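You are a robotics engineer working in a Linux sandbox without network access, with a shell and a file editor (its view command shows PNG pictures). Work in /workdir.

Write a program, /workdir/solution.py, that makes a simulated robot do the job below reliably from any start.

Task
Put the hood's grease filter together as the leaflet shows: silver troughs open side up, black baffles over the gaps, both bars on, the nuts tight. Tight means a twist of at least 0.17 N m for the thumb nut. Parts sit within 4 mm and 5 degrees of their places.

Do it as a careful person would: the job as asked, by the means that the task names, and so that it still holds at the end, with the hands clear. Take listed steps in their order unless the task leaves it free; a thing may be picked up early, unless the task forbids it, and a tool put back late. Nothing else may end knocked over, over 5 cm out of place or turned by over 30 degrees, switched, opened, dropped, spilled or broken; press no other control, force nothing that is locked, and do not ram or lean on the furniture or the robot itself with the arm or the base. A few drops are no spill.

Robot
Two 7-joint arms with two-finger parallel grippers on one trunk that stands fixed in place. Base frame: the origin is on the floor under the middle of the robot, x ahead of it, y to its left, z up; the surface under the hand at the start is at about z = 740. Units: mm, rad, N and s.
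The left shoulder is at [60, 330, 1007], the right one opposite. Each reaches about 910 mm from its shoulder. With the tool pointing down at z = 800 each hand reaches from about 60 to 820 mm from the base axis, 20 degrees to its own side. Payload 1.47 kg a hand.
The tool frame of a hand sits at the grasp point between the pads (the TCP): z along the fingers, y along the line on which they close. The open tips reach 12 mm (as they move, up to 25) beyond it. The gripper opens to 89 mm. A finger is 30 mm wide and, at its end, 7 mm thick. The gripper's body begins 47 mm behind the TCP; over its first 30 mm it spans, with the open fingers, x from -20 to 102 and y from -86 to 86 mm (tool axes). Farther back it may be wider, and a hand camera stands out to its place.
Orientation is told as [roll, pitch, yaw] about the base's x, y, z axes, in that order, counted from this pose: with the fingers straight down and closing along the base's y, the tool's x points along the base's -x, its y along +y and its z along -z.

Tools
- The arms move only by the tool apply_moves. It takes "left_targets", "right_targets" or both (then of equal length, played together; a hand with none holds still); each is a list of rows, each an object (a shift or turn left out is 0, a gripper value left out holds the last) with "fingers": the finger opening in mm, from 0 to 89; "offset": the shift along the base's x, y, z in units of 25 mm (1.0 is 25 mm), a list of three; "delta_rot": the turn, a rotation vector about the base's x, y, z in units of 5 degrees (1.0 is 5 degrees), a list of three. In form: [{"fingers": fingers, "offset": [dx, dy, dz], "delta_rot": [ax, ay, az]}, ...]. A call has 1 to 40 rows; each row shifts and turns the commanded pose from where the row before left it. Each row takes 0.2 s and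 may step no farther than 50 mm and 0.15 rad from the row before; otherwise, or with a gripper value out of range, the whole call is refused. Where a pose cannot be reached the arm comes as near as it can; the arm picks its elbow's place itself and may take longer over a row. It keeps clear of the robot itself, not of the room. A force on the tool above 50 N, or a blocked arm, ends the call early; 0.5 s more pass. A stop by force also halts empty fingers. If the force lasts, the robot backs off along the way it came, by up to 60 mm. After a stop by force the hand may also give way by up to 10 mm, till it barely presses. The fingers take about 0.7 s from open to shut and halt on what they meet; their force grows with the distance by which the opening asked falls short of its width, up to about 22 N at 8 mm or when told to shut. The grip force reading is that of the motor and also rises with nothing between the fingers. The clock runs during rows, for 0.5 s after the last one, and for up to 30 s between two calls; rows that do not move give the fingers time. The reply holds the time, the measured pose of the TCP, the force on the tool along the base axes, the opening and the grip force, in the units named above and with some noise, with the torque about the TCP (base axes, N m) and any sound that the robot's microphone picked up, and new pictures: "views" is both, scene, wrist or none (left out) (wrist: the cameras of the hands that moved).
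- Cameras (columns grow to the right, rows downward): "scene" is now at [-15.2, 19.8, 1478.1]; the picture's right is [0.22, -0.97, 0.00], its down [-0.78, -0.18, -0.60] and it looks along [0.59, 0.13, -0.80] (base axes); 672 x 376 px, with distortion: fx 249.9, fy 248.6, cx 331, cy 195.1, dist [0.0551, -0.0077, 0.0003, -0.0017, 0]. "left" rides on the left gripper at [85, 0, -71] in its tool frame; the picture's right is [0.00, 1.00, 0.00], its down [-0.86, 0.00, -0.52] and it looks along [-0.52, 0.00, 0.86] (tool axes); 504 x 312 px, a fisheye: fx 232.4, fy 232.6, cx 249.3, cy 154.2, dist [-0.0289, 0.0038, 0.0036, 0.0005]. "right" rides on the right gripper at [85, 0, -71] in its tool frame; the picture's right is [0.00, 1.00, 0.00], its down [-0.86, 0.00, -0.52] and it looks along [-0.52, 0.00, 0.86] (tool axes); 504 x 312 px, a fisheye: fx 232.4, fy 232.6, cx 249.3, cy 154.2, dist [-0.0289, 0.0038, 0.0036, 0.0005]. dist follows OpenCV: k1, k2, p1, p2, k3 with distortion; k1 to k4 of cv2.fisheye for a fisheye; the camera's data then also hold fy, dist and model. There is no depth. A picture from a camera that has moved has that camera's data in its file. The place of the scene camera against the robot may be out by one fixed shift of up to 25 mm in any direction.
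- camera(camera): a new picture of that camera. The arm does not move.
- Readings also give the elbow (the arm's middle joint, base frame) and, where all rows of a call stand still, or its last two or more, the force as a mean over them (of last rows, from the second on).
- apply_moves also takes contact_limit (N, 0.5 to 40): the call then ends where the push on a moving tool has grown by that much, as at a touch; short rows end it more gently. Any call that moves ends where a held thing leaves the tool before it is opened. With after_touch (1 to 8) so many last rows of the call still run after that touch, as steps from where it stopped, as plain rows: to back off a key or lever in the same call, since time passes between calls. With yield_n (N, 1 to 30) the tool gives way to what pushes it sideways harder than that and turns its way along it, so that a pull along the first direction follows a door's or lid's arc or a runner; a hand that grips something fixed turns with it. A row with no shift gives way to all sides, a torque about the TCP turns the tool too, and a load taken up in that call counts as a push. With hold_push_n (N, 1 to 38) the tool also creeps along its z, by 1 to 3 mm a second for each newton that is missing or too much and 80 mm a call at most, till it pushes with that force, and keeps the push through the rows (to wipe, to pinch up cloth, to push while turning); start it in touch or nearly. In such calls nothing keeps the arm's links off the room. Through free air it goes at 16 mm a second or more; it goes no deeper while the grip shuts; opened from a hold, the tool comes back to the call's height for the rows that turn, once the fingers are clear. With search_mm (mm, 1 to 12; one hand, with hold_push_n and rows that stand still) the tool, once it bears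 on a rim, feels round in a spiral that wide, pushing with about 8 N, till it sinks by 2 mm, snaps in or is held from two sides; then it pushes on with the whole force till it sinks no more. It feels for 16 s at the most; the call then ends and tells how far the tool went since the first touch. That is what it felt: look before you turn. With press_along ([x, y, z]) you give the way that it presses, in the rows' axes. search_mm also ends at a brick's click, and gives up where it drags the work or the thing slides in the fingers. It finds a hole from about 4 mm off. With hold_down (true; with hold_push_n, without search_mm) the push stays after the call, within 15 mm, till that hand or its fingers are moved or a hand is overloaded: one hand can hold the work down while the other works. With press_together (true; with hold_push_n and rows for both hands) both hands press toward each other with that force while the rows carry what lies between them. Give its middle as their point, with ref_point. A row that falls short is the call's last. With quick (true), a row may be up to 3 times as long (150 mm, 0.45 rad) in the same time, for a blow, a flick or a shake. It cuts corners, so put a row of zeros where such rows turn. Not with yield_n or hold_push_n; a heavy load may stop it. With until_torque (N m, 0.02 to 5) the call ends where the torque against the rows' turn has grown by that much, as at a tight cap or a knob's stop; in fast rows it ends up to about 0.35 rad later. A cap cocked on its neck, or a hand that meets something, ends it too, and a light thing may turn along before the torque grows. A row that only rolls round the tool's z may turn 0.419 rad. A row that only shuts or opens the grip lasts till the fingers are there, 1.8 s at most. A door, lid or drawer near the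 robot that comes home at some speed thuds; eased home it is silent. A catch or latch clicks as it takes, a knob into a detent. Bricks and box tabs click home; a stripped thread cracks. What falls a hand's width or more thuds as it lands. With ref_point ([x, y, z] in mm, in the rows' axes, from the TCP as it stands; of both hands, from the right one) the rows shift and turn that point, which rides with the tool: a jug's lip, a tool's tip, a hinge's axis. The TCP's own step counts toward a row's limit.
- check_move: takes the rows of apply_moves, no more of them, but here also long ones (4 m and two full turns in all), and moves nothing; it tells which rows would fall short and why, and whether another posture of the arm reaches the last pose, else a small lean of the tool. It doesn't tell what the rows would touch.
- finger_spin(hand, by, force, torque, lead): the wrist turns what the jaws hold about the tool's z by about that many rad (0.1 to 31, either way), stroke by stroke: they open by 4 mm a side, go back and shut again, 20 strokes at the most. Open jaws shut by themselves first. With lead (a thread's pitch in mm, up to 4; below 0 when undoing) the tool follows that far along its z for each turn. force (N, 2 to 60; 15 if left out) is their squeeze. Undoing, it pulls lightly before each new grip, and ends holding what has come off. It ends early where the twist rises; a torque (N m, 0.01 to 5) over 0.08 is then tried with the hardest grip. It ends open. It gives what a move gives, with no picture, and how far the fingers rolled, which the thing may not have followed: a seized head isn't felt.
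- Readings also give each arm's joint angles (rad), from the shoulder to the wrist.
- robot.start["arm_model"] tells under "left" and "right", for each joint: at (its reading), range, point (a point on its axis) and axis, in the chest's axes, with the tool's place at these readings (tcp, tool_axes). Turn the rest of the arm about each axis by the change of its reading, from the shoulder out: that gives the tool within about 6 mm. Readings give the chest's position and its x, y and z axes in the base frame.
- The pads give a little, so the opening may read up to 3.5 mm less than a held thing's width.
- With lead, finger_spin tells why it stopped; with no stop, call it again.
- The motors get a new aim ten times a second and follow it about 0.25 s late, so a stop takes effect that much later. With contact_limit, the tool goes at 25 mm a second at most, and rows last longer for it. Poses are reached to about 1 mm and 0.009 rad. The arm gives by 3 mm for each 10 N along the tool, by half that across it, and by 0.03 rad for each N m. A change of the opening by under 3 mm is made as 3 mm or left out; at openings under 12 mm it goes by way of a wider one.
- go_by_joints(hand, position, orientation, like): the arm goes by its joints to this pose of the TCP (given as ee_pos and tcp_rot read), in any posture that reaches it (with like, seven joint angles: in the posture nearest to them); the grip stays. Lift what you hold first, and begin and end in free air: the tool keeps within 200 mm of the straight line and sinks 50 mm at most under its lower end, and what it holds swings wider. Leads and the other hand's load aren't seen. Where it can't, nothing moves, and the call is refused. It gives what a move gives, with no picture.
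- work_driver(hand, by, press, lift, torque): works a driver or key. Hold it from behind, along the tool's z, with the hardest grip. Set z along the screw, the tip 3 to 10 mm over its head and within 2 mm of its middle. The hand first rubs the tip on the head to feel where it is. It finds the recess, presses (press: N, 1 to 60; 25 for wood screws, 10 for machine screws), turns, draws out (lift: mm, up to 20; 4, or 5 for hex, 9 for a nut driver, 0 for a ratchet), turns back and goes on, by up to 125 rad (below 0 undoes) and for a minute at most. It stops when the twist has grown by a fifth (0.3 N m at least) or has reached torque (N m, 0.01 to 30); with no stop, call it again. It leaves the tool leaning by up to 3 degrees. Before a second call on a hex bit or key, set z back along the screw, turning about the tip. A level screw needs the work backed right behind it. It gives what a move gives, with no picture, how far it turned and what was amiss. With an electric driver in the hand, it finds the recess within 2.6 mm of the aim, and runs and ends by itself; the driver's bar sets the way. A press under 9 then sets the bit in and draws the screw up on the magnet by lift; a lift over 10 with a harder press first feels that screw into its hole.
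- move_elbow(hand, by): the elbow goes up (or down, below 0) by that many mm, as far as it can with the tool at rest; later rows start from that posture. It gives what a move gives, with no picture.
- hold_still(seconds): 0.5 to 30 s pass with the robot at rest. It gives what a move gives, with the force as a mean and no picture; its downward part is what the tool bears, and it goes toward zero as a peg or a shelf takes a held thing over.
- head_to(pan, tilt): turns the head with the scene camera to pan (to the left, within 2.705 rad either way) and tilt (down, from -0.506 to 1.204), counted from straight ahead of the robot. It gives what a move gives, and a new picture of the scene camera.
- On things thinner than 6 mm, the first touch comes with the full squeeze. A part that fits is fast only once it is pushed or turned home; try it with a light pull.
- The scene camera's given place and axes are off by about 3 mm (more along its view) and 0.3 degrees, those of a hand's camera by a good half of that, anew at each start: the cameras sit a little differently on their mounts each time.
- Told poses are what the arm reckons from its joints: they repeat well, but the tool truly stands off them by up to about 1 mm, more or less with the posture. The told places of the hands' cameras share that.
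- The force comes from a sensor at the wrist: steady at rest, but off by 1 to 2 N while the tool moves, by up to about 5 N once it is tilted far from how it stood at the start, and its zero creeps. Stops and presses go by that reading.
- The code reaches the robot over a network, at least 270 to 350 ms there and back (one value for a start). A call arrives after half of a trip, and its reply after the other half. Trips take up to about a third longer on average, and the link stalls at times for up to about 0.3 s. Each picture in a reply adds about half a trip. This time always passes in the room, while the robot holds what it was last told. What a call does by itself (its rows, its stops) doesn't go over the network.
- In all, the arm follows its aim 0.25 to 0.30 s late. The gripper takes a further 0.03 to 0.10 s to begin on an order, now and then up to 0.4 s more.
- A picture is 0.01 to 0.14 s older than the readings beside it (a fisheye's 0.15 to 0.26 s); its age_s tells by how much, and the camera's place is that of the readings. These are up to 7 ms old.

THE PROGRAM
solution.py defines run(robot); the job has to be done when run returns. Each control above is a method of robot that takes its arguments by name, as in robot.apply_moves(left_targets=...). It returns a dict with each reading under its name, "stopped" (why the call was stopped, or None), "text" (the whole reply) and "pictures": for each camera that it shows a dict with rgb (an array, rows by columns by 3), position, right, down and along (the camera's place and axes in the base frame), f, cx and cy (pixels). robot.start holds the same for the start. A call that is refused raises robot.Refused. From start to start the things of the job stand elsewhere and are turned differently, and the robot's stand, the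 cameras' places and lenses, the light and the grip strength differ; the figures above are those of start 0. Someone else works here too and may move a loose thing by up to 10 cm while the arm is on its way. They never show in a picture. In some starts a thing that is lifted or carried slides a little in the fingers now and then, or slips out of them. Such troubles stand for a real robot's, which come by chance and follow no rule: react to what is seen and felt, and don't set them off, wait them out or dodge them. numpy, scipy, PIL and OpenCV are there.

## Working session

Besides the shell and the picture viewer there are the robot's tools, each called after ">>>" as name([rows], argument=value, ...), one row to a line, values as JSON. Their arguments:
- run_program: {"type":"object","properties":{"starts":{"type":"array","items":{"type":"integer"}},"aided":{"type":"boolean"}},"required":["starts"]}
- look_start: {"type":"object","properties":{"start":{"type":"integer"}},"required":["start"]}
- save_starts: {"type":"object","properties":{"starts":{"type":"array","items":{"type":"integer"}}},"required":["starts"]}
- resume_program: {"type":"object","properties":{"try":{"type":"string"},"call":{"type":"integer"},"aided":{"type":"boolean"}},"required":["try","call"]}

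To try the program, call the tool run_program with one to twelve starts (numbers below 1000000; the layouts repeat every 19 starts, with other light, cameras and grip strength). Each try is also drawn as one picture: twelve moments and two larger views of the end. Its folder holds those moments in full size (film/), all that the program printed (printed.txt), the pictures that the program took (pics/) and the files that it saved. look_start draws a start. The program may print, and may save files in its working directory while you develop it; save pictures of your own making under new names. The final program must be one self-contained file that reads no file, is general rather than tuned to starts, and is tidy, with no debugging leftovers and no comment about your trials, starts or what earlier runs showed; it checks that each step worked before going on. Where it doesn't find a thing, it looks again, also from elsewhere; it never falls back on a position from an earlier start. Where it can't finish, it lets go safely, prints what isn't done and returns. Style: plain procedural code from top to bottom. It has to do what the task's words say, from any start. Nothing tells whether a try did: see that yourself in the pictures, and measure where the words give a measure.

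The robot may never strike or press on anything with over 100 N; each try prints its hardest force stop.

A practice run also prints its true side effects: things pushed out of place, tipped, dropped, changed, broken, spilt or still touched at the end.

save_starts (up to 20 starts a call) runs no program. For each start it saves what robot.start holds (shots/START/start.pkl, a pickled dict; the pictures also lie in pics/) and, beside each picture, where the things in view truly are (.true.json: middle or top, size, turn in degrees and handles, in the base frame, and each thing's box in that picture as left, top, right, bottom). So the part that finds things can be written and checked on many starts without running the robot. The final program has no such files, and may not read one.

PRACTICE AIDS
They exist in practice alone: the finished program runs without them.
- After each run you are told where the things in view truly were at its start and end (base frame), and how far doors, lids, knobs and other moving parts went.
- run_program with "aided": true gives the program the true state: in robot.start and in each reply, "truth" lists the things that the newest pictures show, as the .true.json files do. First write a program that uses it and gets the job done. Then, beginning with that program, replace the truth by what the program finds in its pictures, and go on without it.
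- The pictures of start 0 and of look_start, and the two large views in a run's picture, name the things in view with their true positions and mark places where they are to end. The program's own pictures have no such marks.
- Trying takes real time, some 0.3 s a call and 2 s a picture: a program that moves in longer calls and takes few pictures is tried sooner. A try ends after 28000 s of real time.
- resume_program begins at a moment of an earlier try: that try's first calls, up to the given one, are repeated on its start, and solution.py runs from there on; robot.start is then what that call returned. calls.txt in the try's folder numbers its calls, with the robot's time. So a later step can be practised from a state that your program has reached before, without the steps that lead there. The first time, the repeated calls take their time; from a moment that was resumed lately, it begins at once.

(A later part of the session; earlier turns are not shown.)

View /workdir/tmp/m.png

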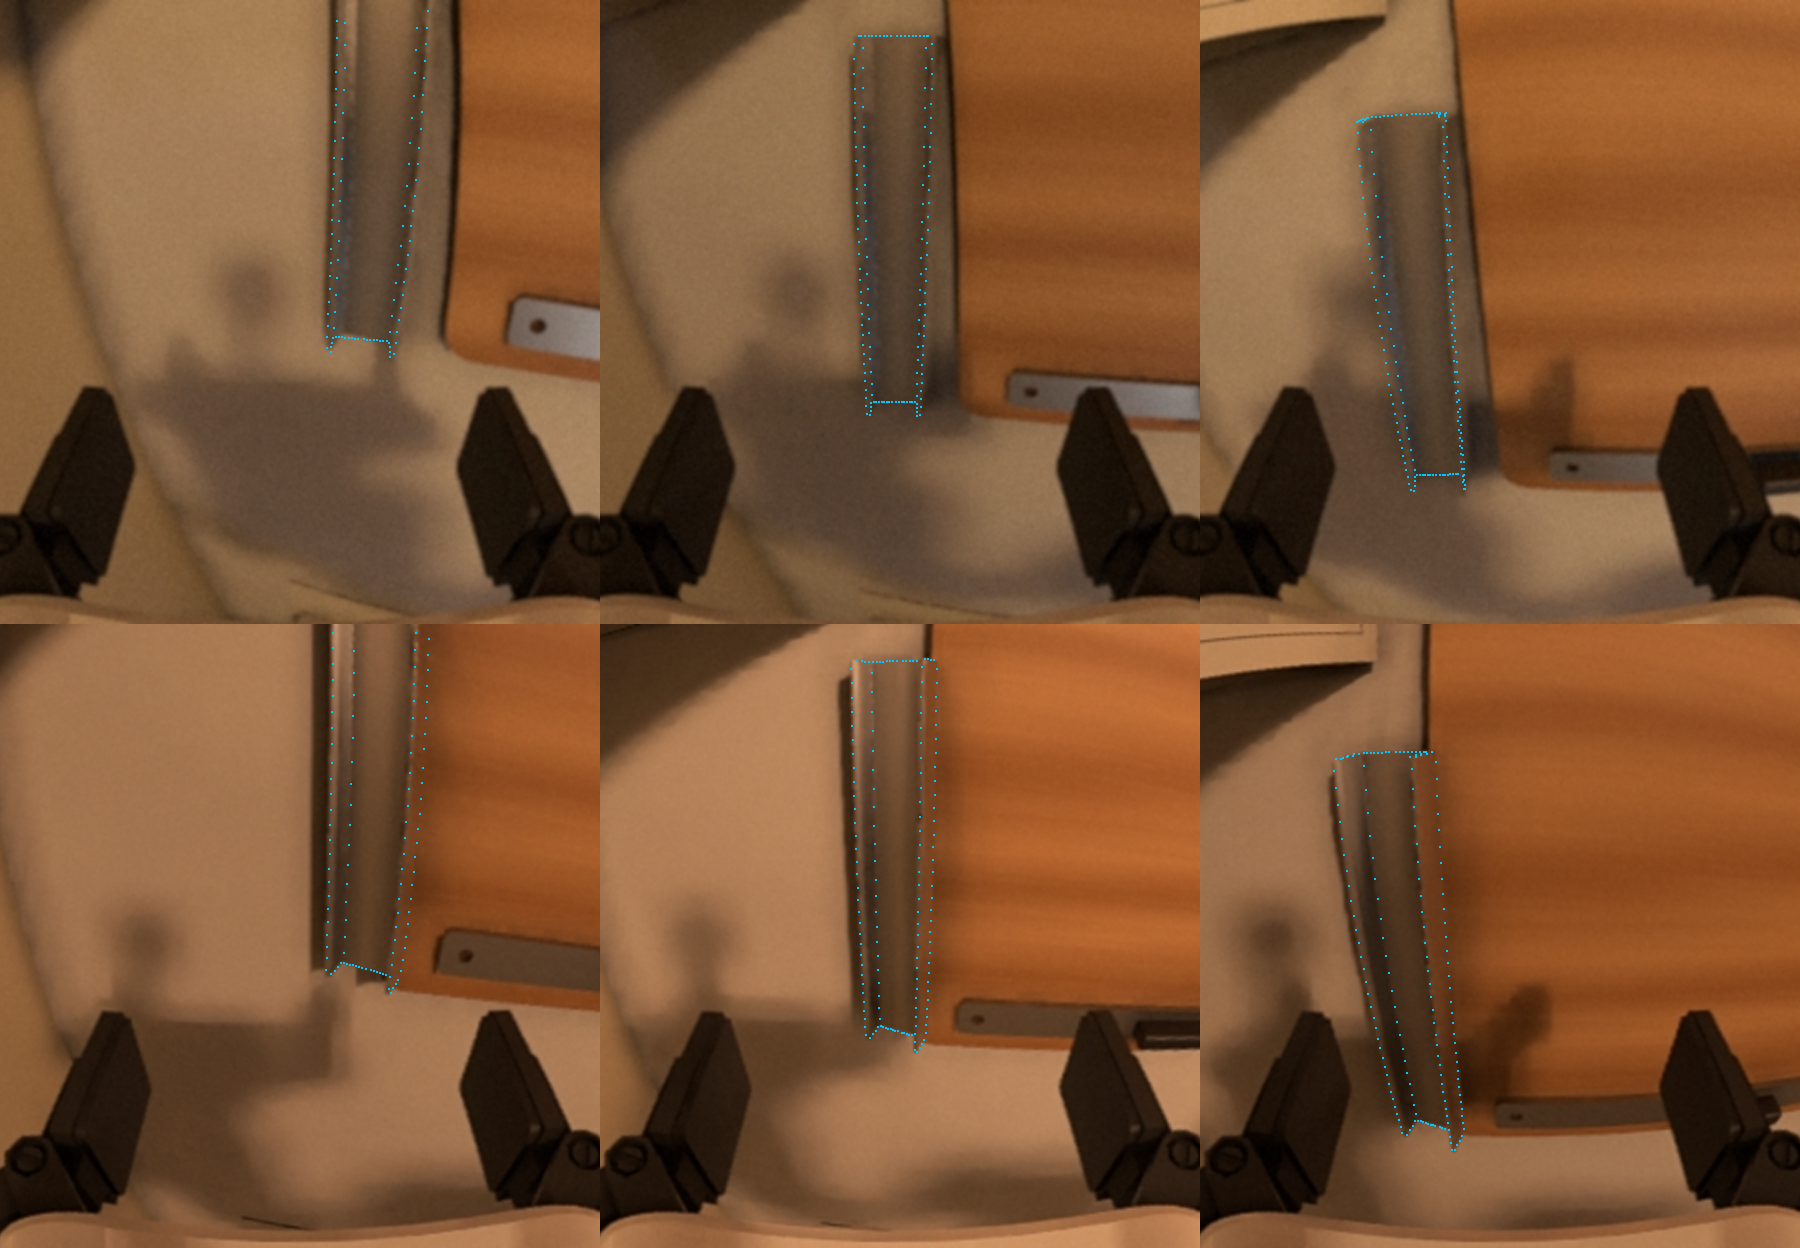

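```bash
cd /workdir && f(){ cut -c1-200 runs/023_start$1/log.txt | grep -v ' aim ' | grep -vE '^ *[0-9]+ +[0-9]+ +(baffle|bar|nut|trough) (\(|$)| frame \(' | sed 's/stopped in row.*//' | awk "\$1>=$2 && \$1<=$3"; echo; }; grep -h SETB runs/023_start{3,11,14,17}/log.txt | cut -c1-90; f 3 185 260 | grep -B4 -A1 SETB; f 3 360 460; f 14 590 700
```

```text
 175   327 SETBACK no loose trough is in sight | [615.5, 56.1, 841.4] F[0.6, -0.8, 0.1] T[
 209   394 SETBACK the trough is no longer where it was | [589.8, 204.6, 827.4] F[0.4, -0.
 388   709 SETBACK the fingers did not get hold of the baffle | [820.7, -181.8, 785.3] F[0
 421   774 SETBACK no baffle can be gripped where it lies | [843.9, -157.6, 837.4] F[0.6, 
 452   840 SETBACK no baffle can be gripped where it lies | [844.3, -156.9, 839.8] F[0.7, 
  96   165 SETBACK the trough has shifted in the fingers | [625.9, -24.9, 824.5] F[0.1, 0.
 139   245 SETBACK the fingers did not get hold of the trough | [414.5, 207.9, 767.4] F[0.
  97   172 SETBACK the left arm was stopped: stopped in row 4 (left hand): the held thing 
 314   503 SETBACK the right arm was stopped: stopped in row 5 (right hand): the held thin
 478   806 SETBACK the right arm was stopped: stopped in row 4 (right hand): the held thin
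 667  1737 SETBACK no nut can be gripped where it lies | [511.1, -343.8, 833.2] F[-0.7, -0
 698  1805 SETBACK no nut can be gripped where it lies | [510.5, -343.7, 836.6] F[-1.0, -0
 114   194 SETBACK the fingers met something on their way to the trough | [614.7, 400.5, 7
 153   263 SETBACK the fingers met something on their way to the trough | [662.2, 382.7, 7
 254   434 SETBACK the fingers met something on their way to the trough | [613.3, 400.0, 7
 465   800 SETBACK the right arm was stopped: stopped in row 4 (right hand): the held thin
 206   388 examine left trough (575.5 203.2 741.6 | 2.00 -0.08 6.88) 0.64 err[ 1.5 26.9 -2.5] t0
 209   394    grip (590.3 204.5 771.2 | -0.00 0.00 -173.10) w30/43 room 1.8 shallow 3.5 exact 0 cost -1.0 seen 0.78 14.9
 209   394 SETBACK the trough is no longer where it was | [589.8, 204.6, 827.4] F[0.4, -0.9, -0.1] T[0.14, 0.04, 0.0] w43.2 
 209   394    truth [('trough', [574.0, 176.0, 752.0], 97.0, 0), ('trough', [581.0, 129.0, 752.0], 97.0, 0)]
 363   666    shut [423.8, 46.2, 767.1] F[0.0, 0.3, -0.2] T[0.08, 0.01, 0.03] w30.7 
 366   671    hold (-15.4 0.2 27.9 | 0.05 0.33 0.12) 0.88
 369   676    laid 12.1 [597.1, 107.7, 790.1] F[0.1, 0.2, -1.2] T[-0.04, 0.0, 0.02] w30.7 
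 370   684    stir -1.1 [597.2, 107.1, 776.9] F[-0.8, -0.5, 3.5] T[-0.07, 0.07, 0.03] w30.7 
 374   690    seat baffle 2 (-0.8 0.1 0.6 | -0.71 -0.29 -0.09) 0.91
 380   698 examine right baffle (826.3 -181.1 748.5 | -2.50 -0.45 90.23) 0.80 err[ 0.  -0.2  0.5] t0
 383   701    grip (819.6 -182.4 780.4 | 14.74 2.79 -89.47) w31/44 room 5.0 shallow 9.5 exact 0 cost 1.0 seen 0.76 0.4
 388   709    shut [820.7, -181.8, 785.3] F[0.0, 0.7, 4.9] T[-0.12, -0.05, 0.01] w0.0 
 388   709 SETBACK the fingers did not get hold of the baffle | [820.7, -181.8, 785.3] F[0.0, 0.7, 4.9] T[-0.12, -0.05, 0.01] w0.0 
 388   709    truth [('baffle', [826.0, -181.0, 755.0], 0.0, 0)]
 421   774 examine right baffle (841.7 -181.0 748.2 | -2.14 -0.29 90.57) 0.77 err[-0.6 -0.1  0.2] t0
 421   774 SETBACK no baffle can be gripped where it lies | [843.9, -157.6, 837.4] F[0.6, -0.1, -1.0] T[0.02, 0.03, 0.04] w88.4 
 421   774    truth [('baffle', [842.0, -181.0, 755.0], 1.0, 0), ('nut', [897.0, -230.0, 747.0], 94.0, 0)]
 452   840 examine right baffle (841.9 -180.9 747.5 | 0.83 0.53 90.40) 0.77 err[-0.   0.1 -0.5] t0
 452   840 SETBACK no baffle can be gripped where it lies | [844.3, -156.9, 839.8] F[0.7, -0.3, 0.1] T[0.02, 0.09, 0.05] w88.8 
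 452   840    truth [('baffle', [842.0, -181.0, 755.0], 1.0, 0)]

 590  1224    hold (-0.4 0.1 29.6 | 0.04 -0.22 -0.00) 0.84
 594  1231    tap [3. 0.] 777.7 True [0.3, 0.3, 0.2]
 597  1235    tap [0. 0.] 776.7 True [-1.5, -0.8, 0.0]
 602  1241    tap [-0.8  0. ] 778.0 True [0.1, -0.2, 0.0]
 605  1245    tap [0.8 0. ] 774.9 True [-0.2, -0.2, -0.1]
 606  1308    spin [527.4, -80.7, 802.0] F[-0.2, 0.1, -0.2] T[-0.01, -0.03, -0.01] w37.5 fingers rolled: 20.071 | strokes: 7
 607  1369    spin [528.4, -80.0, 800.9] F[-0.2, -0.3, 0.0] T[0.06, -0.03, -0.01] w37.5 fingers rolled: 15.708 | strokes: 6
 608  1417    spin [527.5, -81.3, 800.8] F[-0.3, -0.2, -0.1] T[0.03, -0.05, -0.01] w36.8 fingers rolled: 4.782 | strokes: 6 | stopped: the twist at the wrist rose to the torque asked for
 614  1428    seat nut 2 (0.6 -0.2 0.5 | -0.19 -0.86 0.00) 0.75
 620  1442 examine right nut (502.5 -331.8 740.9 | 1.77 -0.84 -0.01) 0.93 err[-0.6 -0.   1.4] t0
 626  1458 examine right nut (449.5 44.8 740.4 | 2.58 1.72 0.04) 0.94 err[-0.3 -0.5  0.9] t0
 629  1462    grip (449.8 44.3 769.9 | 0.00 0.00 -60.00) w25/38 room 5.0 shallow 0.0 exact 1 cost -10.5 seen 0.83 0.8
 632  1467    shut [449.8, 44.2, 769.4] F[0.0, -0.3, 0.2] T[0.06, -0.01, -0.01] w24.8 
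 637  1481    hold (-0.5 0.1 29.7 | 0.04 -0.16 -0.00) 0.87
 639  1486    tap [3. 0.] 777.8 True [-0.5, -0.4, 0.2]
 643  1491    tap [0. 0.] 777.1 True [0.0, -0.6, 0.3]
 646  1495    tap [-0.8  0. ] 777.8 True [-0.4, 0.0, 0.2]
 651  1501    tap [0.8 0. ] 774.8 True [-0.4, -0.3, 0.2]
 652  1564    spin [522.3, 165.8, 801.7] F[-0.4, -0.1, -0.1] T[0.01, -0.06, -0.01] w38.0 fingers rolled: 19.373 | strokes: 7
 653  1625    spin [522.7, 165.3, 798.9] F[-0.4, 0.0, 0.0] T[0.0, -0.06, -0.01] w38.0 fingers rolled: 15.708 | strokes: 6
 654  1692    spin [522.3, 164.6, 798.1] F[-0.8, -0.1, -0.3] T[0.01, -0.12, -0.01] w37.5 fingers rolled: 9.442 | strokes: 7
 655  1711    spin [522.1, 164.2, 798.0] F[-0.8, -0.2, -0.2] T[0.03, -0.12, -0.01] w36.8 fingers rolled: 0.017 | strokes: 2 | stopped: the twist at the wrist rose to the torque asked for
 661  1722    seat nut 0 (-0.3 -0.3 0.6 | -0.21 -0.29 0.00) 0.84
 667  1737 examine right nut (502.8 -332.5 740.7 | -0.95 0.04 0.00) 0.95 err[-0.2 -0.4  1.2] t0
 667  1737 SETBACK no nut can be gripped where it lies | [511.1, -343.8, 833.2] F[-0.7, -0.2, -0.4] T[0.03, -0.1, -0.01] w88.8 
 667  1737    truth [('nut', [503.0, -332.0, 747.0], -154.0, 0)]
 698  1805 examine right nut (502.9 -331.9 741.1 | 1.59 -0.79 -0.01) 0.94 err[-0.3 -0.1  1.6] t0
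 698  1805 SETBACK no nut can be gripped where it lies | [510.5, -343.7, 836.6] F[-1.0, -0.2, -0.4] T[0.03, -0.14, 0.0] w88.8 
 698  1805    truth [('nut', [503.0, -332.0, 747.0], -154.0, 0)]
```

```bash
cd /workdir && f(){ cut -c1-230 runs/023_start$1/log.txt | grep -v ' aim ' | grep -vE '^ *[0-9]+ +[0-9]+ +(baffle|bar|nut|trough) (\(|$)| frame \(|stock' | sed 's/stopped in row [0-9]* (.....\? hand): the force.*/ TOUCH/; s/; the commanded pose is now the measured one//' | awk "\$1>=$2 && \$1<=$3"; echo; }; f 17 75 270; f 11 80 172
```

```text
  81   141 examine left trough (437.2 143.8 739.9 | 1.11 -0.35 90.28) 0.75 err[-0.7 -0.2 -0.1] t0
  84   144    grip (437.4 128.9 767.7 | 0.00 -0.00 90.29) w30/43 room 5.0 shallow 0.0 exact 1 cost -10.5 seen 0.80 0.2
  89   153    shut [437.9, 128.4, 767.6] F[-0.3, 0.1, 0.1] T[-0.03, -0.05, 0.02] w30.0 
  92   158    hold (-15.6 -0.2 29.1 | -0.03 -0.32 0.11) 0.81
  96   164    laid 18.3 [613.9, 240.0, 791.5] F[0.2, 0.3, -0.7] T[-0.05, 0.01, 0.0] w30.0 stopped in row 4 (left h
  97   172    stir -1.2 [614.5, 239.7, 772.1] F[0.6, 0.4, 1.0] T[-0.02, -0.16, 0.02] w30.0 
 101   176    seat trough 4 (2.0 -0.2 -0.3 | -0.22 0.07 -0.30) 0.77
 107   184 examine left trough (614.1 415.3 747.7 | 1.83 -0.06 90.03) 0.74 err[-0.7  0.3 -0.3] t0
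 110   187    grip (614.3 400.3 775.7 | 0.00 0.00 90.14) w30/39 room 3.7 shallow 0.0 exact 1 cost -8.6 seen 0.76 0.6
 114   194 SETBACK the fingers met something on their way to the trough | [614.7, 400.5, 780.2] F[0.0, 0.1, 0.6] T[-0.03, -0.01, 0.01] w38.4  TOUCH
 114   194    truth [('trough', [615.0, 415.0, 756.0], 0.0, 0), ('trough', [662.0, 397.0, 756.0], -178.0, 0)]
 146   253 examine left trough (661.2 397.5 748.0 | 2.23 -0.21 91.98) 0.69 err[-0.5  0.5 -0. ] t0
 149   256    grip (661.9 382.5 775.7 | 0.00 -0.00 91.99) w30/43 room 3.9 shallow 0.0 exact 1 cost -8.8 seen 0.73 0.5
 153   263 SETBACK the fingers met something on their way to the trough | [662.2, 382.7, 780.1] F[-0.1, 0.2, 0.4] T[0.0, 0.04, 0.0] w42.8  TOUCH
 153   263    truth [('trough', [615.0, 415.0, 756.0], 0.0, 0), ('trough', [662.0, 397.0, 756.0], -178.0, 0), ('trough', [735.0, 415.0, 756.0], 0.0, 0)]
 185   322 examine left trough (734.0 415.2 748.1 | 1.25 -0.20 90.23) 0.70 err[-0.8  0.1  0.1] t0
 188   325    grip (734.3 400.2 775.7 | 0.00 -0.00 90.22) w30/43 room 5.0 shallow 0.0 exact 1 cost -10.5 seen 0.76 0.3
 192   332    shut [734.4, 400.4, 775.7] F[0.2, 0.1, 0.3] T[0.01, 0.04, 0.03] w30.0 
 195   338    hold (-15.6 -0.3 29.4 | -0.07 -0.50 0.20) 0.81
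 197   343    laid -1.3 [613.2, 191.8, 772.1] F[0.6, 0.8, 0.6] T[-0.05, 0.14, -0.04] w30.0 stopped in row 10 (left
 201   347    seat trough 3 (0.8 -0.4 0.0 | 0.08 0.01 -0.21) 0.83
 207   355 examine left trough (794.1 415.3 747.7 | 2.40 -0.26 89.96) 0.75 err[-0.6  0.3 -0.3] t0
 210   358    grip (793.0 385.2 776.3 | -4.49 -0.34 89.94) w30/43 room 5.0 shallow 1.9 exact 0 cost -4.9 seen 0.76 0.3
 215   366    shut [793.1, 385.4, 776.3] F[0.2, 0.2, -0.1] T[-0.02, 0.04, 0.01] w30.4 
 219   377    down (438.0 114.0 765.4 | 0.00 -0.34 90.00) above 3.3 True
 227   385 examine left trough (436.6 143.1 740.3 | 1.37 0.04 90.29) 0.74 err[-1.2 -0.9  0.3] t0
 230   389    grip (436.9 128.2 767.7 | 0.00 -0.00 90.32) w30/43 room 5.0 shallow 0.0 exact 1 cost -10.5 seen 0.81 0.6
 233   396    shut [436.5, 127.8, 767.6] F[0.2, -0.1, -0.1] T[0.0, 0.01, 0.0] w30.0 
 236   401    hold (-16.1 -0.1 28.9 | -0.02 -0.14 0.12) 0.79
 238   404    laid 18.4 [613.7, 143.6, 791.5] F[0.2, 0.2, -0.6] T[-0.03, 0.0, 0.01] w30.0 stopped in row 4 (left h
 239   412    stir -1.2 [613.5, 143.1, 771.9] F[0.2, 0.5, -0.5] T[0.0, 0.0, -0.01] w30.0 
 243   417    seat trough 2 (1.2 0.9 -0.5 | 0.47 -0.09 -0.02) 0.76
 249   427 examine left trough (612.9 414.7 748.9 | 1.04 0.29 89.69) 0.70 err[-1.  -0.2  0.9] t0
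 252   430    grip (613.0 399.9 775.7 | 0.00 -0.00 89.75) w30/43 room 3.3 shallow 0.0 exact 1 cost -7.9 seen 0.75 0.4
 254   434 SETBACK the fingers met something on their way to the trough | [613.3, 400.0, 779.7] F[0.3, 0.4, 0.7] T[-0.02, -0.01, 0.0] w42.8  TOUCH
 254   434    truth [('trough', [614.0, 415.0, 756.0], 0.0, 0), ('trough', [662.0, 397.0, 756.0], -178.0, 0)]

  81   143    seat trough 4 (-0.0 -1.3 0.1 | -1.78 -0.07 0.16) 0.66
  87   151 examine left trough (564.8 315.4 747.3 | 2.74 -0.81 90.29) 0.70 err[ 0.2  0.3 -0.7] t0
  90   154    grip (565.3 300.5 775.7 | 0.00 -0.00 90.16) w30/43 room 5.0 shallow 0.0 exact 1 cost -10.5 seen 0.79 0.7
  93   160    shut [565.3, 300.0, 775.8] F[0.0, 0.3, 0.8] T[-0.14, -0.02, 0.02] w29.9 
  96   165    hold (-15.6 -0.3 25.3 | -0.05 -0.13 -0.06) 0.49
  96   165 SETBACK the trough has shifted in the fingers | [625.9, -24.9, 824.5] F[0.1, 0.1, -0.3] T[-0.03, -0.02, -0.01] w29.9 
  96   165    truth [('frame', [574.0, -1.0, 759.0], -173.0, 0), ('trough', [669.0, 9.0, 752.0], 7.0, 0), ('trough', [623.0, -10.0, 804.0], 7.0, 0)]
  99   173    down (413.6 208.6 765.3 | 0.00 0.00 90.00) above 2.5 True
 131   234 examine left trough (414.4 222.7 739.8 | 3.43 -0.39 90.22) 0.60 err[-0.1 -0.3 -0.2] t0
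 134   237    grip (415.0 207.8 767.7 | 0.00 -0.00 90.28) w30/43 room 5.0 shallow 0.0 exact 1 cost -10.5 seen 0.67 0.2
 139   245    shut [414.5, 207.9, 767.4] F[0.0, 0.3, 0.4] T[-0.05, -0.01, 0.01] w0.0 
 139   245 SETBACK the fingers did not get hold of the trough | [414.5, 207.9, 767.4] F[0.0, 0.3, 0.4] T[-0.05, -0.01, 0.01] w0.0 
 139   245    truth [('trough', [415.0, 223.0, 748.0], 0.0, 0)]
 171   304 examine left trough (341.1 280.6 739.4 | 3.41 -0.62 89.76) 0.61 err[-0.4 -0.5 -0.7] t0
```

```bash
cd /workdir && for s in 5 8 14 17; do grep -v ' aim ' runs/023_start$s/log.txt | grep -B3 -A1 -E 'SETB.*(left the tool|slipped)' | sed 's/; the commanded pose is now the measured one//; s/SETBACK the .* arm was stopped: stopped//' | cut -c1-165; done; grep -h ' grip ' runs/023_*/log.txt | grep 'exact 0' | awk '{if($14+0>3)print}' | cut -c1-150
```

```text
  44    93 examine left trough (485.0 374.5 748.7 | 2.30 0.40 86.33) 0.72 err[-0.7 -0.5  0.7] t0
  47    96    grip (484.6 359.6 775.7 | 0.00 0.00 86.39) w30/43 room 5.0 shallow 0.0 exact 1 cost -10.5 seen 0.85 0.4
  52   105    shut [484.5, 359.3, 775.6] F[-0.3, -0.7, 0.9] T[-0.04, -0.02, -0.02] w30.1 
  54   109  in row 7 (left hand): the held thing left the tool | [543.5, 273.2, 824.1] F[0.1, 0.0, 0.5] T[0.01, 0.02, -0.01] w0.0 stopped in row 7 (left hand): the h
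  54   109    truth []
 176   302 examine left trough (380.9 45.5 739.8 | -2.71 -0.00 -89.70) 0.71 err[-0.7  0.5 -0.2] t0
 179   305    grip (381.4 30.5 767.7 | 0.00 0.00 90.38) w30/43 room 5.0 shallow 0.0 exact 1 cost -10.5 seen 0.78 0.1
 184   313    shut [381.8, 30.5, 767.4] F[-0.4, 0.3, 1.5] T[0.19, -0.07, 0.0] w30.0 
 185   315 SETBACK the trough slipped out of the fingers | [382.1, 30.6, 824.7] F[0.0, 0.1, -0.2] T[0.0, 0.01, -0.01] w20.0 
 185   315    truth [('trough', [382.0, 45.0, 748.0], 0.0, 0)]
--
 424   724 examine right nut (467.8 -292.6 745.0 | 0.46 43.93 179.98) 0.89 err[-0.4  0.5 -0.6] t45
 427   731    grip (452.8 -292.4 770.9 | 0.00 35.00 179.32) w25/38 room 5.0 shallow 0.0 exact 0 cost -5.6 seen 0.81 0.8
 432   739    shut [452.9, -292.3, 770.5] F[-0.5, -0.7, -0.2] T[0.09, -0.07, 0.05] w24.8 
 435   744  in row 1 (right hand): the held thing left the tool | [452.8, -292.6, 829.5] F[-0.4, -0.7, -0.6] T[0.09, -0.12, 0.05] w0.0 stopped in row 1 (right hand):
 435   744    truth [('nut', [473.0, -230.0, 755.0], -126.0, 0), ('nut', [463.0, -293.0, 751.0], 168.0, 45)]
  88   158 examine left trough (595.1 315.0 748.2 | 0.29 0.21 88.23) 0.75 err[ 0.1 -2.   0.2] t0
  91   162    grip (594.8 300.0 775.7 | 0.00 0.00 88.23) w30/43 room 5.0 shallow 0.0 exact 1 cost -10.5 seen 0.81 0.6
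  96   170    shut [595.2, 300.3, 776.0] F[-0.4, -0.1, 0.8] T[-0.11, -0.01, -0.02] w29.9 
  97   172  in row 4 (left hand): the held thing left the tool | [594.5, 299.9, 823.7] F[0.2, 0.0, 0.0] T[-0.01, 0.02, 0.0] w0.0 stopped in row 4 (left hand): the he
  97   172    truth [('trough', [595.0, 317.0, 756.0], -2.0, 0), ('trough', [655.0, 315.0, 756.0], -2.0, 0)]
--
 303   489 examine right baffle (812.1 -207.9 748.5 | -3.04 -0.58 94.04) 0.80 err[-0.2  0.   0.5] t0
 306   492    grip (806.5 -193.8 778.7 | 10.44 1.16 -85.91) w31/44 room 5.0 shallow 6.3 exact 0 cost -2.2 seen 0.84 0.2
 311   500    shut [806.5, -194.5, 778.3] F[-0.3, -0.1, 0.4] T[-0.03, 0.01, 0.0] w32.0 
 314   503  in row 5 (right hand): the held thing left the tool | [710.4, -124.4, 830.2] F[0.3, 0.6, 0.8] T[-0.08, 0.05, 0.01] w0.0 stopped in row 5 (right hand): th
 314   503    truth []
--
 469   790 examine right nut (512.8 -335.9 742.8 | 1.38 -15.62 -0.10) 0.90 err[-0.2 -0.1  1. ] t15
 472   796    grip (501.0 -336.9 771.3 | 0.00 15.00 -174.98) w25/38 room 5.0 shallow 0.7 exact 0 cost -6.4 seen 0.82 0.2
 477   804    shut [500.4, -336.3, 771.1] F[-0.1, 0.3, 0.7] T[-0.02, 0.0, 0.0] w24.8 
 478   806  in row 4 (right hand): the held thing left the tool | [500.2, -336.6, 827.9] F[0.0, -0.1, 0.1] T[0.01, 0.0, 0.0] w0.0 stopped in row 4 (right hand): the 
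 478   806    truth [('nut', [535.0, -276.0, 755.0], 136.0, 0), ('nut', [511.0, -336.0, 749.0], 153.0, 15)]
 456   788 examine right baffle (781.8 -143.0 747.8 | 1.68 0.03 87.34) 0.72 err[ 1.  -0.  -0.2] t0
 459   791    grip (779.9 -128.8 778.2 | 7.12 2.35 -92.53) w31/44 room 5.0 shallow 4.7 exact 0 cost -3.6 seen 0.86 1.0
 464   799    shut [780.2, -129.5, 778.4] F[-0.3, 0.2, 0.0] T[0.03, -0.07, 0.01] w31.5 
 465   800  in row 4 (right hand): the held thing left the tool | [780.2, -129.2, 827.8] F[-0.6, 0.2, 0.1] T[-0.02, -0.06, 0.01] w0.0 stopped in row 4 (right hand): 
 465   800    truth [('baffle', [781.0, -143.0, 755.0], -2.0, 0)]
```

```bash
cd /workdir && cat > tapstat.py <<'EOF'
import glob,re,sys,numpy as np
R=[]
for f in sorted(glob.glob('/workdir/runs/%s_*/log.txt'%sys.argv[1])):
    L=open(f).read().split('\n'); taps=[]
    for l in L:
        w=l.split()
        if len(w)<3: continue
        if w[2]=='examine': hand=w[3]; taps=[]
        if w[2]=='hold': hold=[float(x) for x in re.findall(r'-?\d+\.?\d*',l[l.index('('):])]
        if w[2]=='tap': taps.append([float(x) for x in re.findall(r'-?\d+\.?\d*',l[l.index('['):])][:3])
        if w[2]=='spin' and taps:
            R.append((hand=='left',hold[0],hold[1],hold[2],*taps[-1][:2],len(taps),taps[0][2]-taps[-1][2])); taps=[]
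R=np.array(R); np.set_printoptions(linewidth=200,suppress=True)
for h in (0,1):
    r=R[R[:,0]==h]; print('left' if h else 'right',len(r),'mean',r.mean(0).round(2),'sd',r.std(0).round(2),'max taps',r[:,6].max(),'drop',r[:,7].min().round(1),r[:,7].max().round(1))
print(np.corrcoef(R[:,1],R[:,4])[0,1])
EOF
python3 tapstat.py 023; grep -h ' spin ' runs/023_*/log.txt | grep -o 'rolled.*' | awk '{s+=$2; n++; if($0~/stopped/){printf "%.0f/%d%s ", s, n, ($0~/asked/?"":"!"); s=0;n=0}}'; echo; grep -h ' seat ' runs/023_*/log.txt | tr -d '()|' | awk '{k=$4; n[k]++; d=sqrt($6^2+$7^2+$8^2); if(d>m[k])m[k]=d; t=sqrt($9^2+$10^2); if(t>tm[k])tm[k]=t; if(!(k in s)||$12<s[k])s[k]=$12} END{for(k in n)print k,n[k],"maxd",m[k],"maxtilt",tm[k],"minscore",s[k]}'; grep -h -A8 ' slid ' runs/023_*/log.txt | grep -E 'slid' | cut -c1-160
```

```text
right 21 mean [ 0.   -0.49  0.01 29.7   0.42  0.    3.52  2.98] sd [0.   0.51 0.08 0.15 0.57 0.37 1.4  0.25] max taps 7.0 drop 2.0 3.3
left 10 mean [ 1.    0.27 -0.01 30.12  0.04 -0.07  4.7   3.12] sd [0.   0.57 0.1  0.27 0.79 0.58 2.33 0.17] max taps 9.0 drop 2.9 3.5
-0.4071409348281425
61/4 41/3 43/4 43/3 38/3 38/3 38/3 38/3 41/3 41/3 45/4 38/3 47/4 38/3 38/3 42/3 38/3 40/3 46/4 38/3 38/3 40/3 38/3 38/3 38/3 38/3 37/3 39/3 40/3 41/3 42/3 
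nut 59 maxd 2.18403 maxtilt 1.8913 minscore 0.69
trough 94 maxd 3.1209 maxtilt 2.5607 minscore 0.59
baffle 67 maxd 2.47588 maxtilt 1.05537 minscore 0.69
bar 32 maxd 2.502 maxtilt 0.805233 minscore 0.58
  50    97    slid [-15.   0.   0.] [505.3, 106.4, 775.1] F[1.5, 0.4, -0.1] T[0.2, 0.07, 0.17] w22.1 
  51    99    slid [-44.93832906  -2.35511803   0.        ] [443.0, -16.3, 775.2] F[1.5, 1.1, 0.4] T[-0.08, -0.1, 0.08] w4.8 
 655  2004    slid [44.60674058  2.6841987  -0.        ] [445.0, -15.9, 774.8] F[3.1, 0.2, -1.0] T[-0.07, -0.18, -0.12] w5.3 stopped in row 5 (left hand): the f
  51   103    slid [-35.   0.   0.] [447.1, 27.6, 775.7] F[1.7, 0.5, 0.2] T[-0.07, -0.02, 0.02] w4.8 
 589  1625    slid [34.08955917 -0.53303585 -0.        ] [473.6, 25.0, 777.1] F[3.8, -0.5, 0.3] T[0.07, -0.06, -0.04] w4.8 stopped in row 9 (left hand): the for
  51   102    slid [-44.75348529   4.70378085   0.        ] [522.9, 66.6, 776.1] F[1.5, -0.5, 0.4] T[0.17, -0.04, 0.11] w22.1 
  50    99    slid [-39.78087581   4.18113853   0.        ] [511.8, 168.7, 776.7] F[2.3, 0.1, 0.1] T[-0.28, 0.02, 0.1] w22.1 
 809  2109    slid [40.26759574 -4.20149611 -0.        ] [515.7, 139.8, 797.8] F[3.2, 0.2, -0.2] T[-0.12, -0.06, -0.02] w12.0 stopped in row 5 (left hand): the 
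  49   106    slid [-94.47958006   9.93020401   0.        ] [435.1, 57.5, 775.8] F[0.7, 0.5, 0.4] T[-0.13, -0.01, 0.01] w4.9 
 561  1751    slid [ 92.18643246 -10.75804322  -0.        ] [440.8, 48.9, 777.3] F[3.0, -0.1, -0.3] T[-0.08, -0.15, -0.08] w4.9 stopped in row 4 (left hand): th
  50   108    slid [-89.50697058  -9.40756169   0.        ] [499.8, 95.8, 776.0] F[1.7, 0.3, 0.2] T[-0.17, -0.12, 0.19] w22.1 
  51   106    slid [-72.0946272  -20.67280169   0.        ] [425.9, -0.7, 775.4] F[1.5, 0.2, -0.3] T[0.06, -0.05, 0.05] w4.8 
 700  1900    slid [72.2621012  21.65007719 -0.        ] [463.2, 9.7, 777.0] F[3.1, 1.0, 0.5] T[0.13, -0.06, 0.04] w4.8 stopped in row 12 (right hand): the forc
```

```bash
cd /workdir && ls && wc -l src/* && cat build.sh && cat src/10_* src/20_*
```

```text
__pycache__
aid.py
an10.py
an11.py
an12.py
an13.py
an14.py
an15.py
an4.py
an8.py
an9.py
build.sh
calib_dims.py
cam.py
crop.py
dbg.py
dev.py
ds.py
ed.py
exp1.py
exp10.py
exp2.py
exp3.py
exp4.py
exp5.py
exp6.py
exp7.py
exp8.py
exp9.py
lib0.py
list_truth.py
mont.py
pics
rep.py
runs
shots
solution.py
src
start0
t1.py
t2.py
t3.py
t4.py
t5.py
t6.py
tapstat.py
tmp
up.py
   79 src/10_base.py
  153 src/20_models.py
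   66 src/30_pictures.py
  112 src/40_fit.py
  185 src/50_search.py
  181 src/60_arm.py
  186 src/70_know.py
  175 src/80_grip.py
  245 src/90_job.py
 1382 total
#!/bin/bash
cd /workdir; cat src/*.py "$@" > solution.py; python3 -m py_compile solution.py
"""Assemble the grease filter: five troughs, four baffles, two clamp bars, four thumb nuts.

Lengths are in mm and poses are 4x4 matrices in the base frame. A part's own frame has its
origin in the middle of its underside, x along its length and z up.
"""
from itertools import islice
from types import SimpleNamespace

import cv2
import numpy as np
from scipy import fft
from scipy.spatial.transform import Rotation

TABLE = 740.0
BOARD = 8.0
EASY_REACH, FULL_REACH = 630, 641
SIDE = {"left": 1, "right": -1}
OTHER = {"left": "right", "right": "left"}
UP = np.array([0.0, 0.0, 1.0])
FINGERS_DOWN = np.diag([-1.0, 1.0, -1.0, 1.0])
SIGNS = ((1, 1), (1, -1), (-1, 1), (-1, -1))


class Setback(Exception):
    """A step went wrong."""


# ---------------------------------------------------------------- poses

def shift(x=0.0, y=0.0, z=0.0):
    pose = np.eye(4)
    pose[:3, 3] = x, y, z
    return pose


def turn(x=0.0, y=0.0, z=0.0):
    """The turn by a rotation vector given in degrees."""
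    pose = np.eye(4)
    pose[:3, :3] = Rotation.from_rotvec([x, y, z], degrees=True).as_matrix()
    return pose


def nudge(six):
    return shift(*six[:3]) @ turn(*six[3:])


def inverse(pose):
    return np.linalg.inv(pose)


def carry(pose, points):
    return np.asarray(points, float) @ pose[:3, :3].T + pose[:3, 3]


def turn_of(pose):
    return Rotation.from_matrix(pose[:3, :3]).as_rotvec(degrees=True)


def yaw_of(pose):
    return np.degrees(np.arctan2(pose[1, 0], pose[0, 0]))


def tilt_of(pose):
    return np.degrees(np.arccos(np.clip(pose[2, 2], -1, 1)))


def level(pose, z=TABLE):
    return shift(pose[0, 3], pose[1, 3], z) @ turn(z=yaw_of(pose))


def unit(vectors):
    return vectors / (np.linalg.norm(vectors, axis=-1, keepdims=True) + 1e-12)


def apart(a, b):
    """The level distance between two poses."""
    return float(np.linalg.norm(a[:2, 3] - b[:2, 3]))


# ---------------------------------------------------------------- shapes of the parts

def line(start, end, spacing=5.0):
    """Points on a straight edge, each with its direction."""
    start, end = np.array(start, float), np.array(end, float)
    length = np.linalg.norm(end - start)
    count = max(2, round(length / spacing))
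    along = 0.5 + ((np.arange(count) + 0.5) / count - 0.5) * (1 - 1 / length)
    return np.hstack([start + along[:, None] * (end - start), np.tile((end - start) / length, (count, 1))])


def ring(x, y, z, radius, count):
    angle = (np.arange(count) + 0.25) * 2 * np.pi / count
    c, s, zero = np.cos(angle), np.sin(angle), np.zeros(count)
    return np.stack([x + radius * c, y + radius * s, z + zero, -s, c, zero], 1)


def shape(size, edges, boxes):
    """A part that is symmetric in x and y, from the edges and solid boxes of one quarter."""
    edges, boxes = np.vstack(edges), np.array(boxes, float)
    mirrored = [np.sort(boxes * (a, b, 1), axis=1) for a, b in SIGNS]
    for k, (a, b) in enumerate(SIGNS):
        for axis, sign in enumerate((a, b)):
            middle = boxes[:, 0, axis] == 0
            mirrored[k][middle, :, axis] = boxes[middle, 1, axis][:, None] * (-1, 1)
    return SimpleNamespace(size=np.array(size, float), boxes=np.unique(np.vstack(mirrored), axis=0),
                           edges=np.vstack([edges * (a, b, 1, a, b, 1) for a, b in SIGNS]))


def frame_shape():
    rim, block, ledge, tooth = 23, 24, 3.9, 22
    edges = [line((0, y, z), (112, y, z), 7) for y, z in ((100, rim), (96, rim), (96, ledge), (72, ledge), (100, 0))]
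    edges += [line((x, 0, z), (x, 70, z), 7) for x, z in ((135, rim), (130.3, rim), (130.3, 0), (135, 0))]
    edges += [line((112, y, block), (135, y, block)) for y in (70, 100)]
    edges += [line((x, 70, z), (x, 97, z)) for x, z in ((112, block), (135, block), (112, ledge))]
    edges += [line((x, y, ledge), (x, y, block), 7) for x, y in ((112, 70), (135, 100))]
    boxes = [((0, 96, 0), (135, 100, rim)), ((130.3, 0, 0), (135, 100, rim)),
             ((112, 70, 0), (135, 100, block)), ((0, 72, 0), (135, 100, ledge)), ((121, 82.5, 0), (126, 87.5, 38))]
    for x in (24, 72):
        for half, z in ((6.1, tooth), (8, ledge)):
            edges += [line((x + s * half, 77.1, z), (x + s * half, 95.5, z)) for s in (1, -1)]
            edges += [line((x - half, 77.1, z), (x + half, 77.1, z))]
        boxes += [((x - 6.1, 77.1, 0), (x + 6.1, 95.5, tooth)), ((x - 8, 77.1, 0), (x + 8, 95.5, 14))]
    return shape((270, 200, 24), edges, boxes)


def trough_shape():
    edges = [line((0, y, z), (95, y, z), spacing) for y, z, spacing in ((14.5, 15.6, 6), (15.2, 0.9, 6), (12.6, 1.6, 9))]
    edges += [line((95, y, 1), (95, y, 15.6), 4) for y in (13, 15)] + [line((95, 0, 2.1), (95, 13, 2.1), 1.6)]
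    return shape((190, 30, 16), edges, [((0, 13, 0), (95, 15, 15.5)), ((0, 0, 0), (95, 15, 1.5))])


def baffle_shape():
    edges = [line((0, y, z), (95, y, z), 6) for y, z in ((15.2, -0.3), (15.1, 13.8))]
    edges += [line((95, 15, 1), (95, 15, 13.7), 4), line((95, 0, 13.7), (95, 15, 13.7), 2)]
    return shape((190, 30, 14), edges, [((0, 13, 0), (95, 15, 13.7)), ((0, 0, 12), (95, 15, 13.7))])


def bar_shape():
    edges = [line((0, 11.1, 5), (131, 11.1, 5), 6), line((134, 0, 5), (134, 9, 5), 2.5), ring(123.5, 0, 5, 3.15, 5),
             line((0, 11.1, 0), (131, 11.1, 0), 12), line((0, 5.4, 20.6), (28, 5.4, 20.6), 6),
             line((0, 5.8, 5), (28, 5.8, 5), 6), line((29.7, 0, 5), (29.7, 4.5, 5), 2),
             line((29.2, 0, 20.6), (29.2, 4.5, 20.6), 2), line((29.3, 5.3, 6), (29.3, 5.3, 19), 4)]
    return shape((268, 22, 22), edges, [((0, 0, 0), (134, 11.1, 5)), ((0, 0, 0), (29.2, 5.3, 20.6))])


SHAPES = {"frame": frame_shape(), "trough": trough_shape(), "baffle": baffle_shape(),
          "bar": bar_shape(), "nut": shape((25, 25, 15), [ring(0, 0, 15, 12.5, 4)],
                                            [((0, 0, 0), (x, y, 15)) for x, y in ((12.4, 5), (9.5, 9.5), (5, 12.4))])}
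NUT_MIDDLE = 9.4
BODY = np.vstack([np.mgrid[-20:102:5j, -86:86:7j, -90:-47:2j].reshape(3, -1).T,
                  ring(0, 0, -170, 70, 12)[:, :3], ring(0, 0, -247, 80, 12)[:, :3]])
PLACES = {"trough": [shift(x, 0, 4) @ turn(z=90) for x in (-96, -48, 0, 48, 96)],
          "baffle": [shift(x, 0, 10) @ turn(z=90) for x in (-72, -24, 24, 72)],
          "bar": [shift(0, y, 24) for y in (-85, 85)],
          "nut": [shift(123.5 * a, 85 * b, 29) for a, b in SIGNS]}


def thing(kind, pose, score=1.0, boxes=None):
    """Something on the table, with the boxes that it fills in its own frame."""
    return SimpleNamespace(kind=kind, pose=pose, score=score, flat=False,
                           boxes=SHAPES[kind].boxes if boxes is None else np.array(boxes))


def blocked(points, eye, boxes):
    """Which points are hidden from the eye by one of the boxes."""
    way = eye - points
    way = np.where(np.abs(way) < 1e-9, 1e-9, way)[:, None]
    a, b = (boxes[:, 0] + 0.05 - points[:, None]) / way, (boxes[:, 1] - 0.05 - points[:, None]) / way
    enter, leave = np.minimum(a, b).max(2), np.maximum(a, b).min(2)
    return ((enter < leave) & (leave > 0) & (enter < 1)).any(1)


def nut_edges(eye):
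    """The outline of a nut and the mouth of its hole, as they show from the eye."""
    bearing = np.arctan2(eye[1], eye[0])
    edges = [ring(0, 0, 15 if eye[2] > 7 else 0, 2.9, 10)] if abs(eye[2] - 7) > 0.2 * np.linalg.norm(eye) else []
    for radius, low, high, count in ((12.4, 5, 13.8, 28), (7.2, 0, 5, 12)):
        for z, facing in ((low, eye[2] < low), (high, eye[2] > high)):
            rim = ring(0, 0, z, radius, count)
            edges.append(rim[facing | (rim[:, :2] @ eye[:2] > radius ** 2)])
        spread = np.arccos(min(1.0, radius / (np.hypot(*eye[:2]) + 1e-9)))
        for angle in (bearing + spread, bearing - spread) if spread > 0.8 else ():
            x, y = radius * np.cos(angle), radius * np.sin(angle)
            edges.append(line((x, y, low), (x, y, high), 2))
    edges = np.vstack(edges)
    steps = edges[:, None, :3] + unit(eye - edges[:, :3])[:, None] * np.arange(1, 30, 1.5)[:, None]
    inside = (np.hypot(steps[..., 0], steps[..., 1]) < 12.1) & (np.abs(steps[..., 2] - NUT_MIDDLE) < 4.3)
    return edges[~inside.any(1)]


def edges_from(kind, eye):
    if kind == "nut":
        return nut_edges(eye)
    model = SHAPES[kind]
    return model.edges[~blocked(model.edges[:, :3], eye, model.boxes)]


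def fingertip(opening):
    """How far the fingertips reach beyond the tool's grasp point."""
    return float(np.interp(opening, (0, 10, 20, 30, 38, 45, 60, 75, 89),
                           (24.4, 25, 25.4, 25.2, 24.6, 23.6, 21.1, 17.4, 12.4)))


def finger_hulls(opening):
    """Corner points, in the tool's frame, of the convex pieces of both fingers."""
    y, z = opening / 2, fingertip(opening)
    pieces = ((15, ((y, z), (y + 7, z), (y, z - 15), (y + 7, z - 15))),
              (15, ((y, z - 15), (y + 12.5, z - 15), (y, z - 52), (y + 14, z - 52))),
              (12, ((y + 2, z - 48), (y + 17, z - 44), (y + 41, z - 72), (y + 2, z - 72))))
    return [np.array([(x, side * v, w) for x in (-half, half) for v, w in outline])
            for side in (1, -1) for half, outline in pieces]


def gripper_points(opening):
    """Points on the fingers, the body and the wrist, in the tool's frame."""
    y, z = opening / 2, fingertip(opening)
    outline = [(y + out, z - back) for back in (0, 4, 8, 12) for out in (0, 3.5, 7)]
    outline += [(y + out, z - back) for back in (15, 20, 26, 34, 44) for out in (0, 13)] + [(y + 17, z - 44), (y + 30, z - 60)]
    fingers = [(x, side * v, w) for x in np.linspace(-15, 15, 7) for v, w in outline for side in (1, -1)]
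    return np.vstack([fingers, BODY])


def clearance(points, things, least=20.0):
    """The least distance from the points to any of the things, counted up to the given one."""
    for other in things:
        local = carry(inverse(other.pose), points)
        local = local[((local > other.boxes.min((0, 1)) - least) & (local < other.boxes.max((0, 1)) + least)).all(1), None]
        outside = np.maximum(np.maximum(other.boxes[:, 0] - local, local - other.boxes[:, 1]), 0)
        least = np.linalg.norm(outside, axis=2).min(initial=least)
    return least
```

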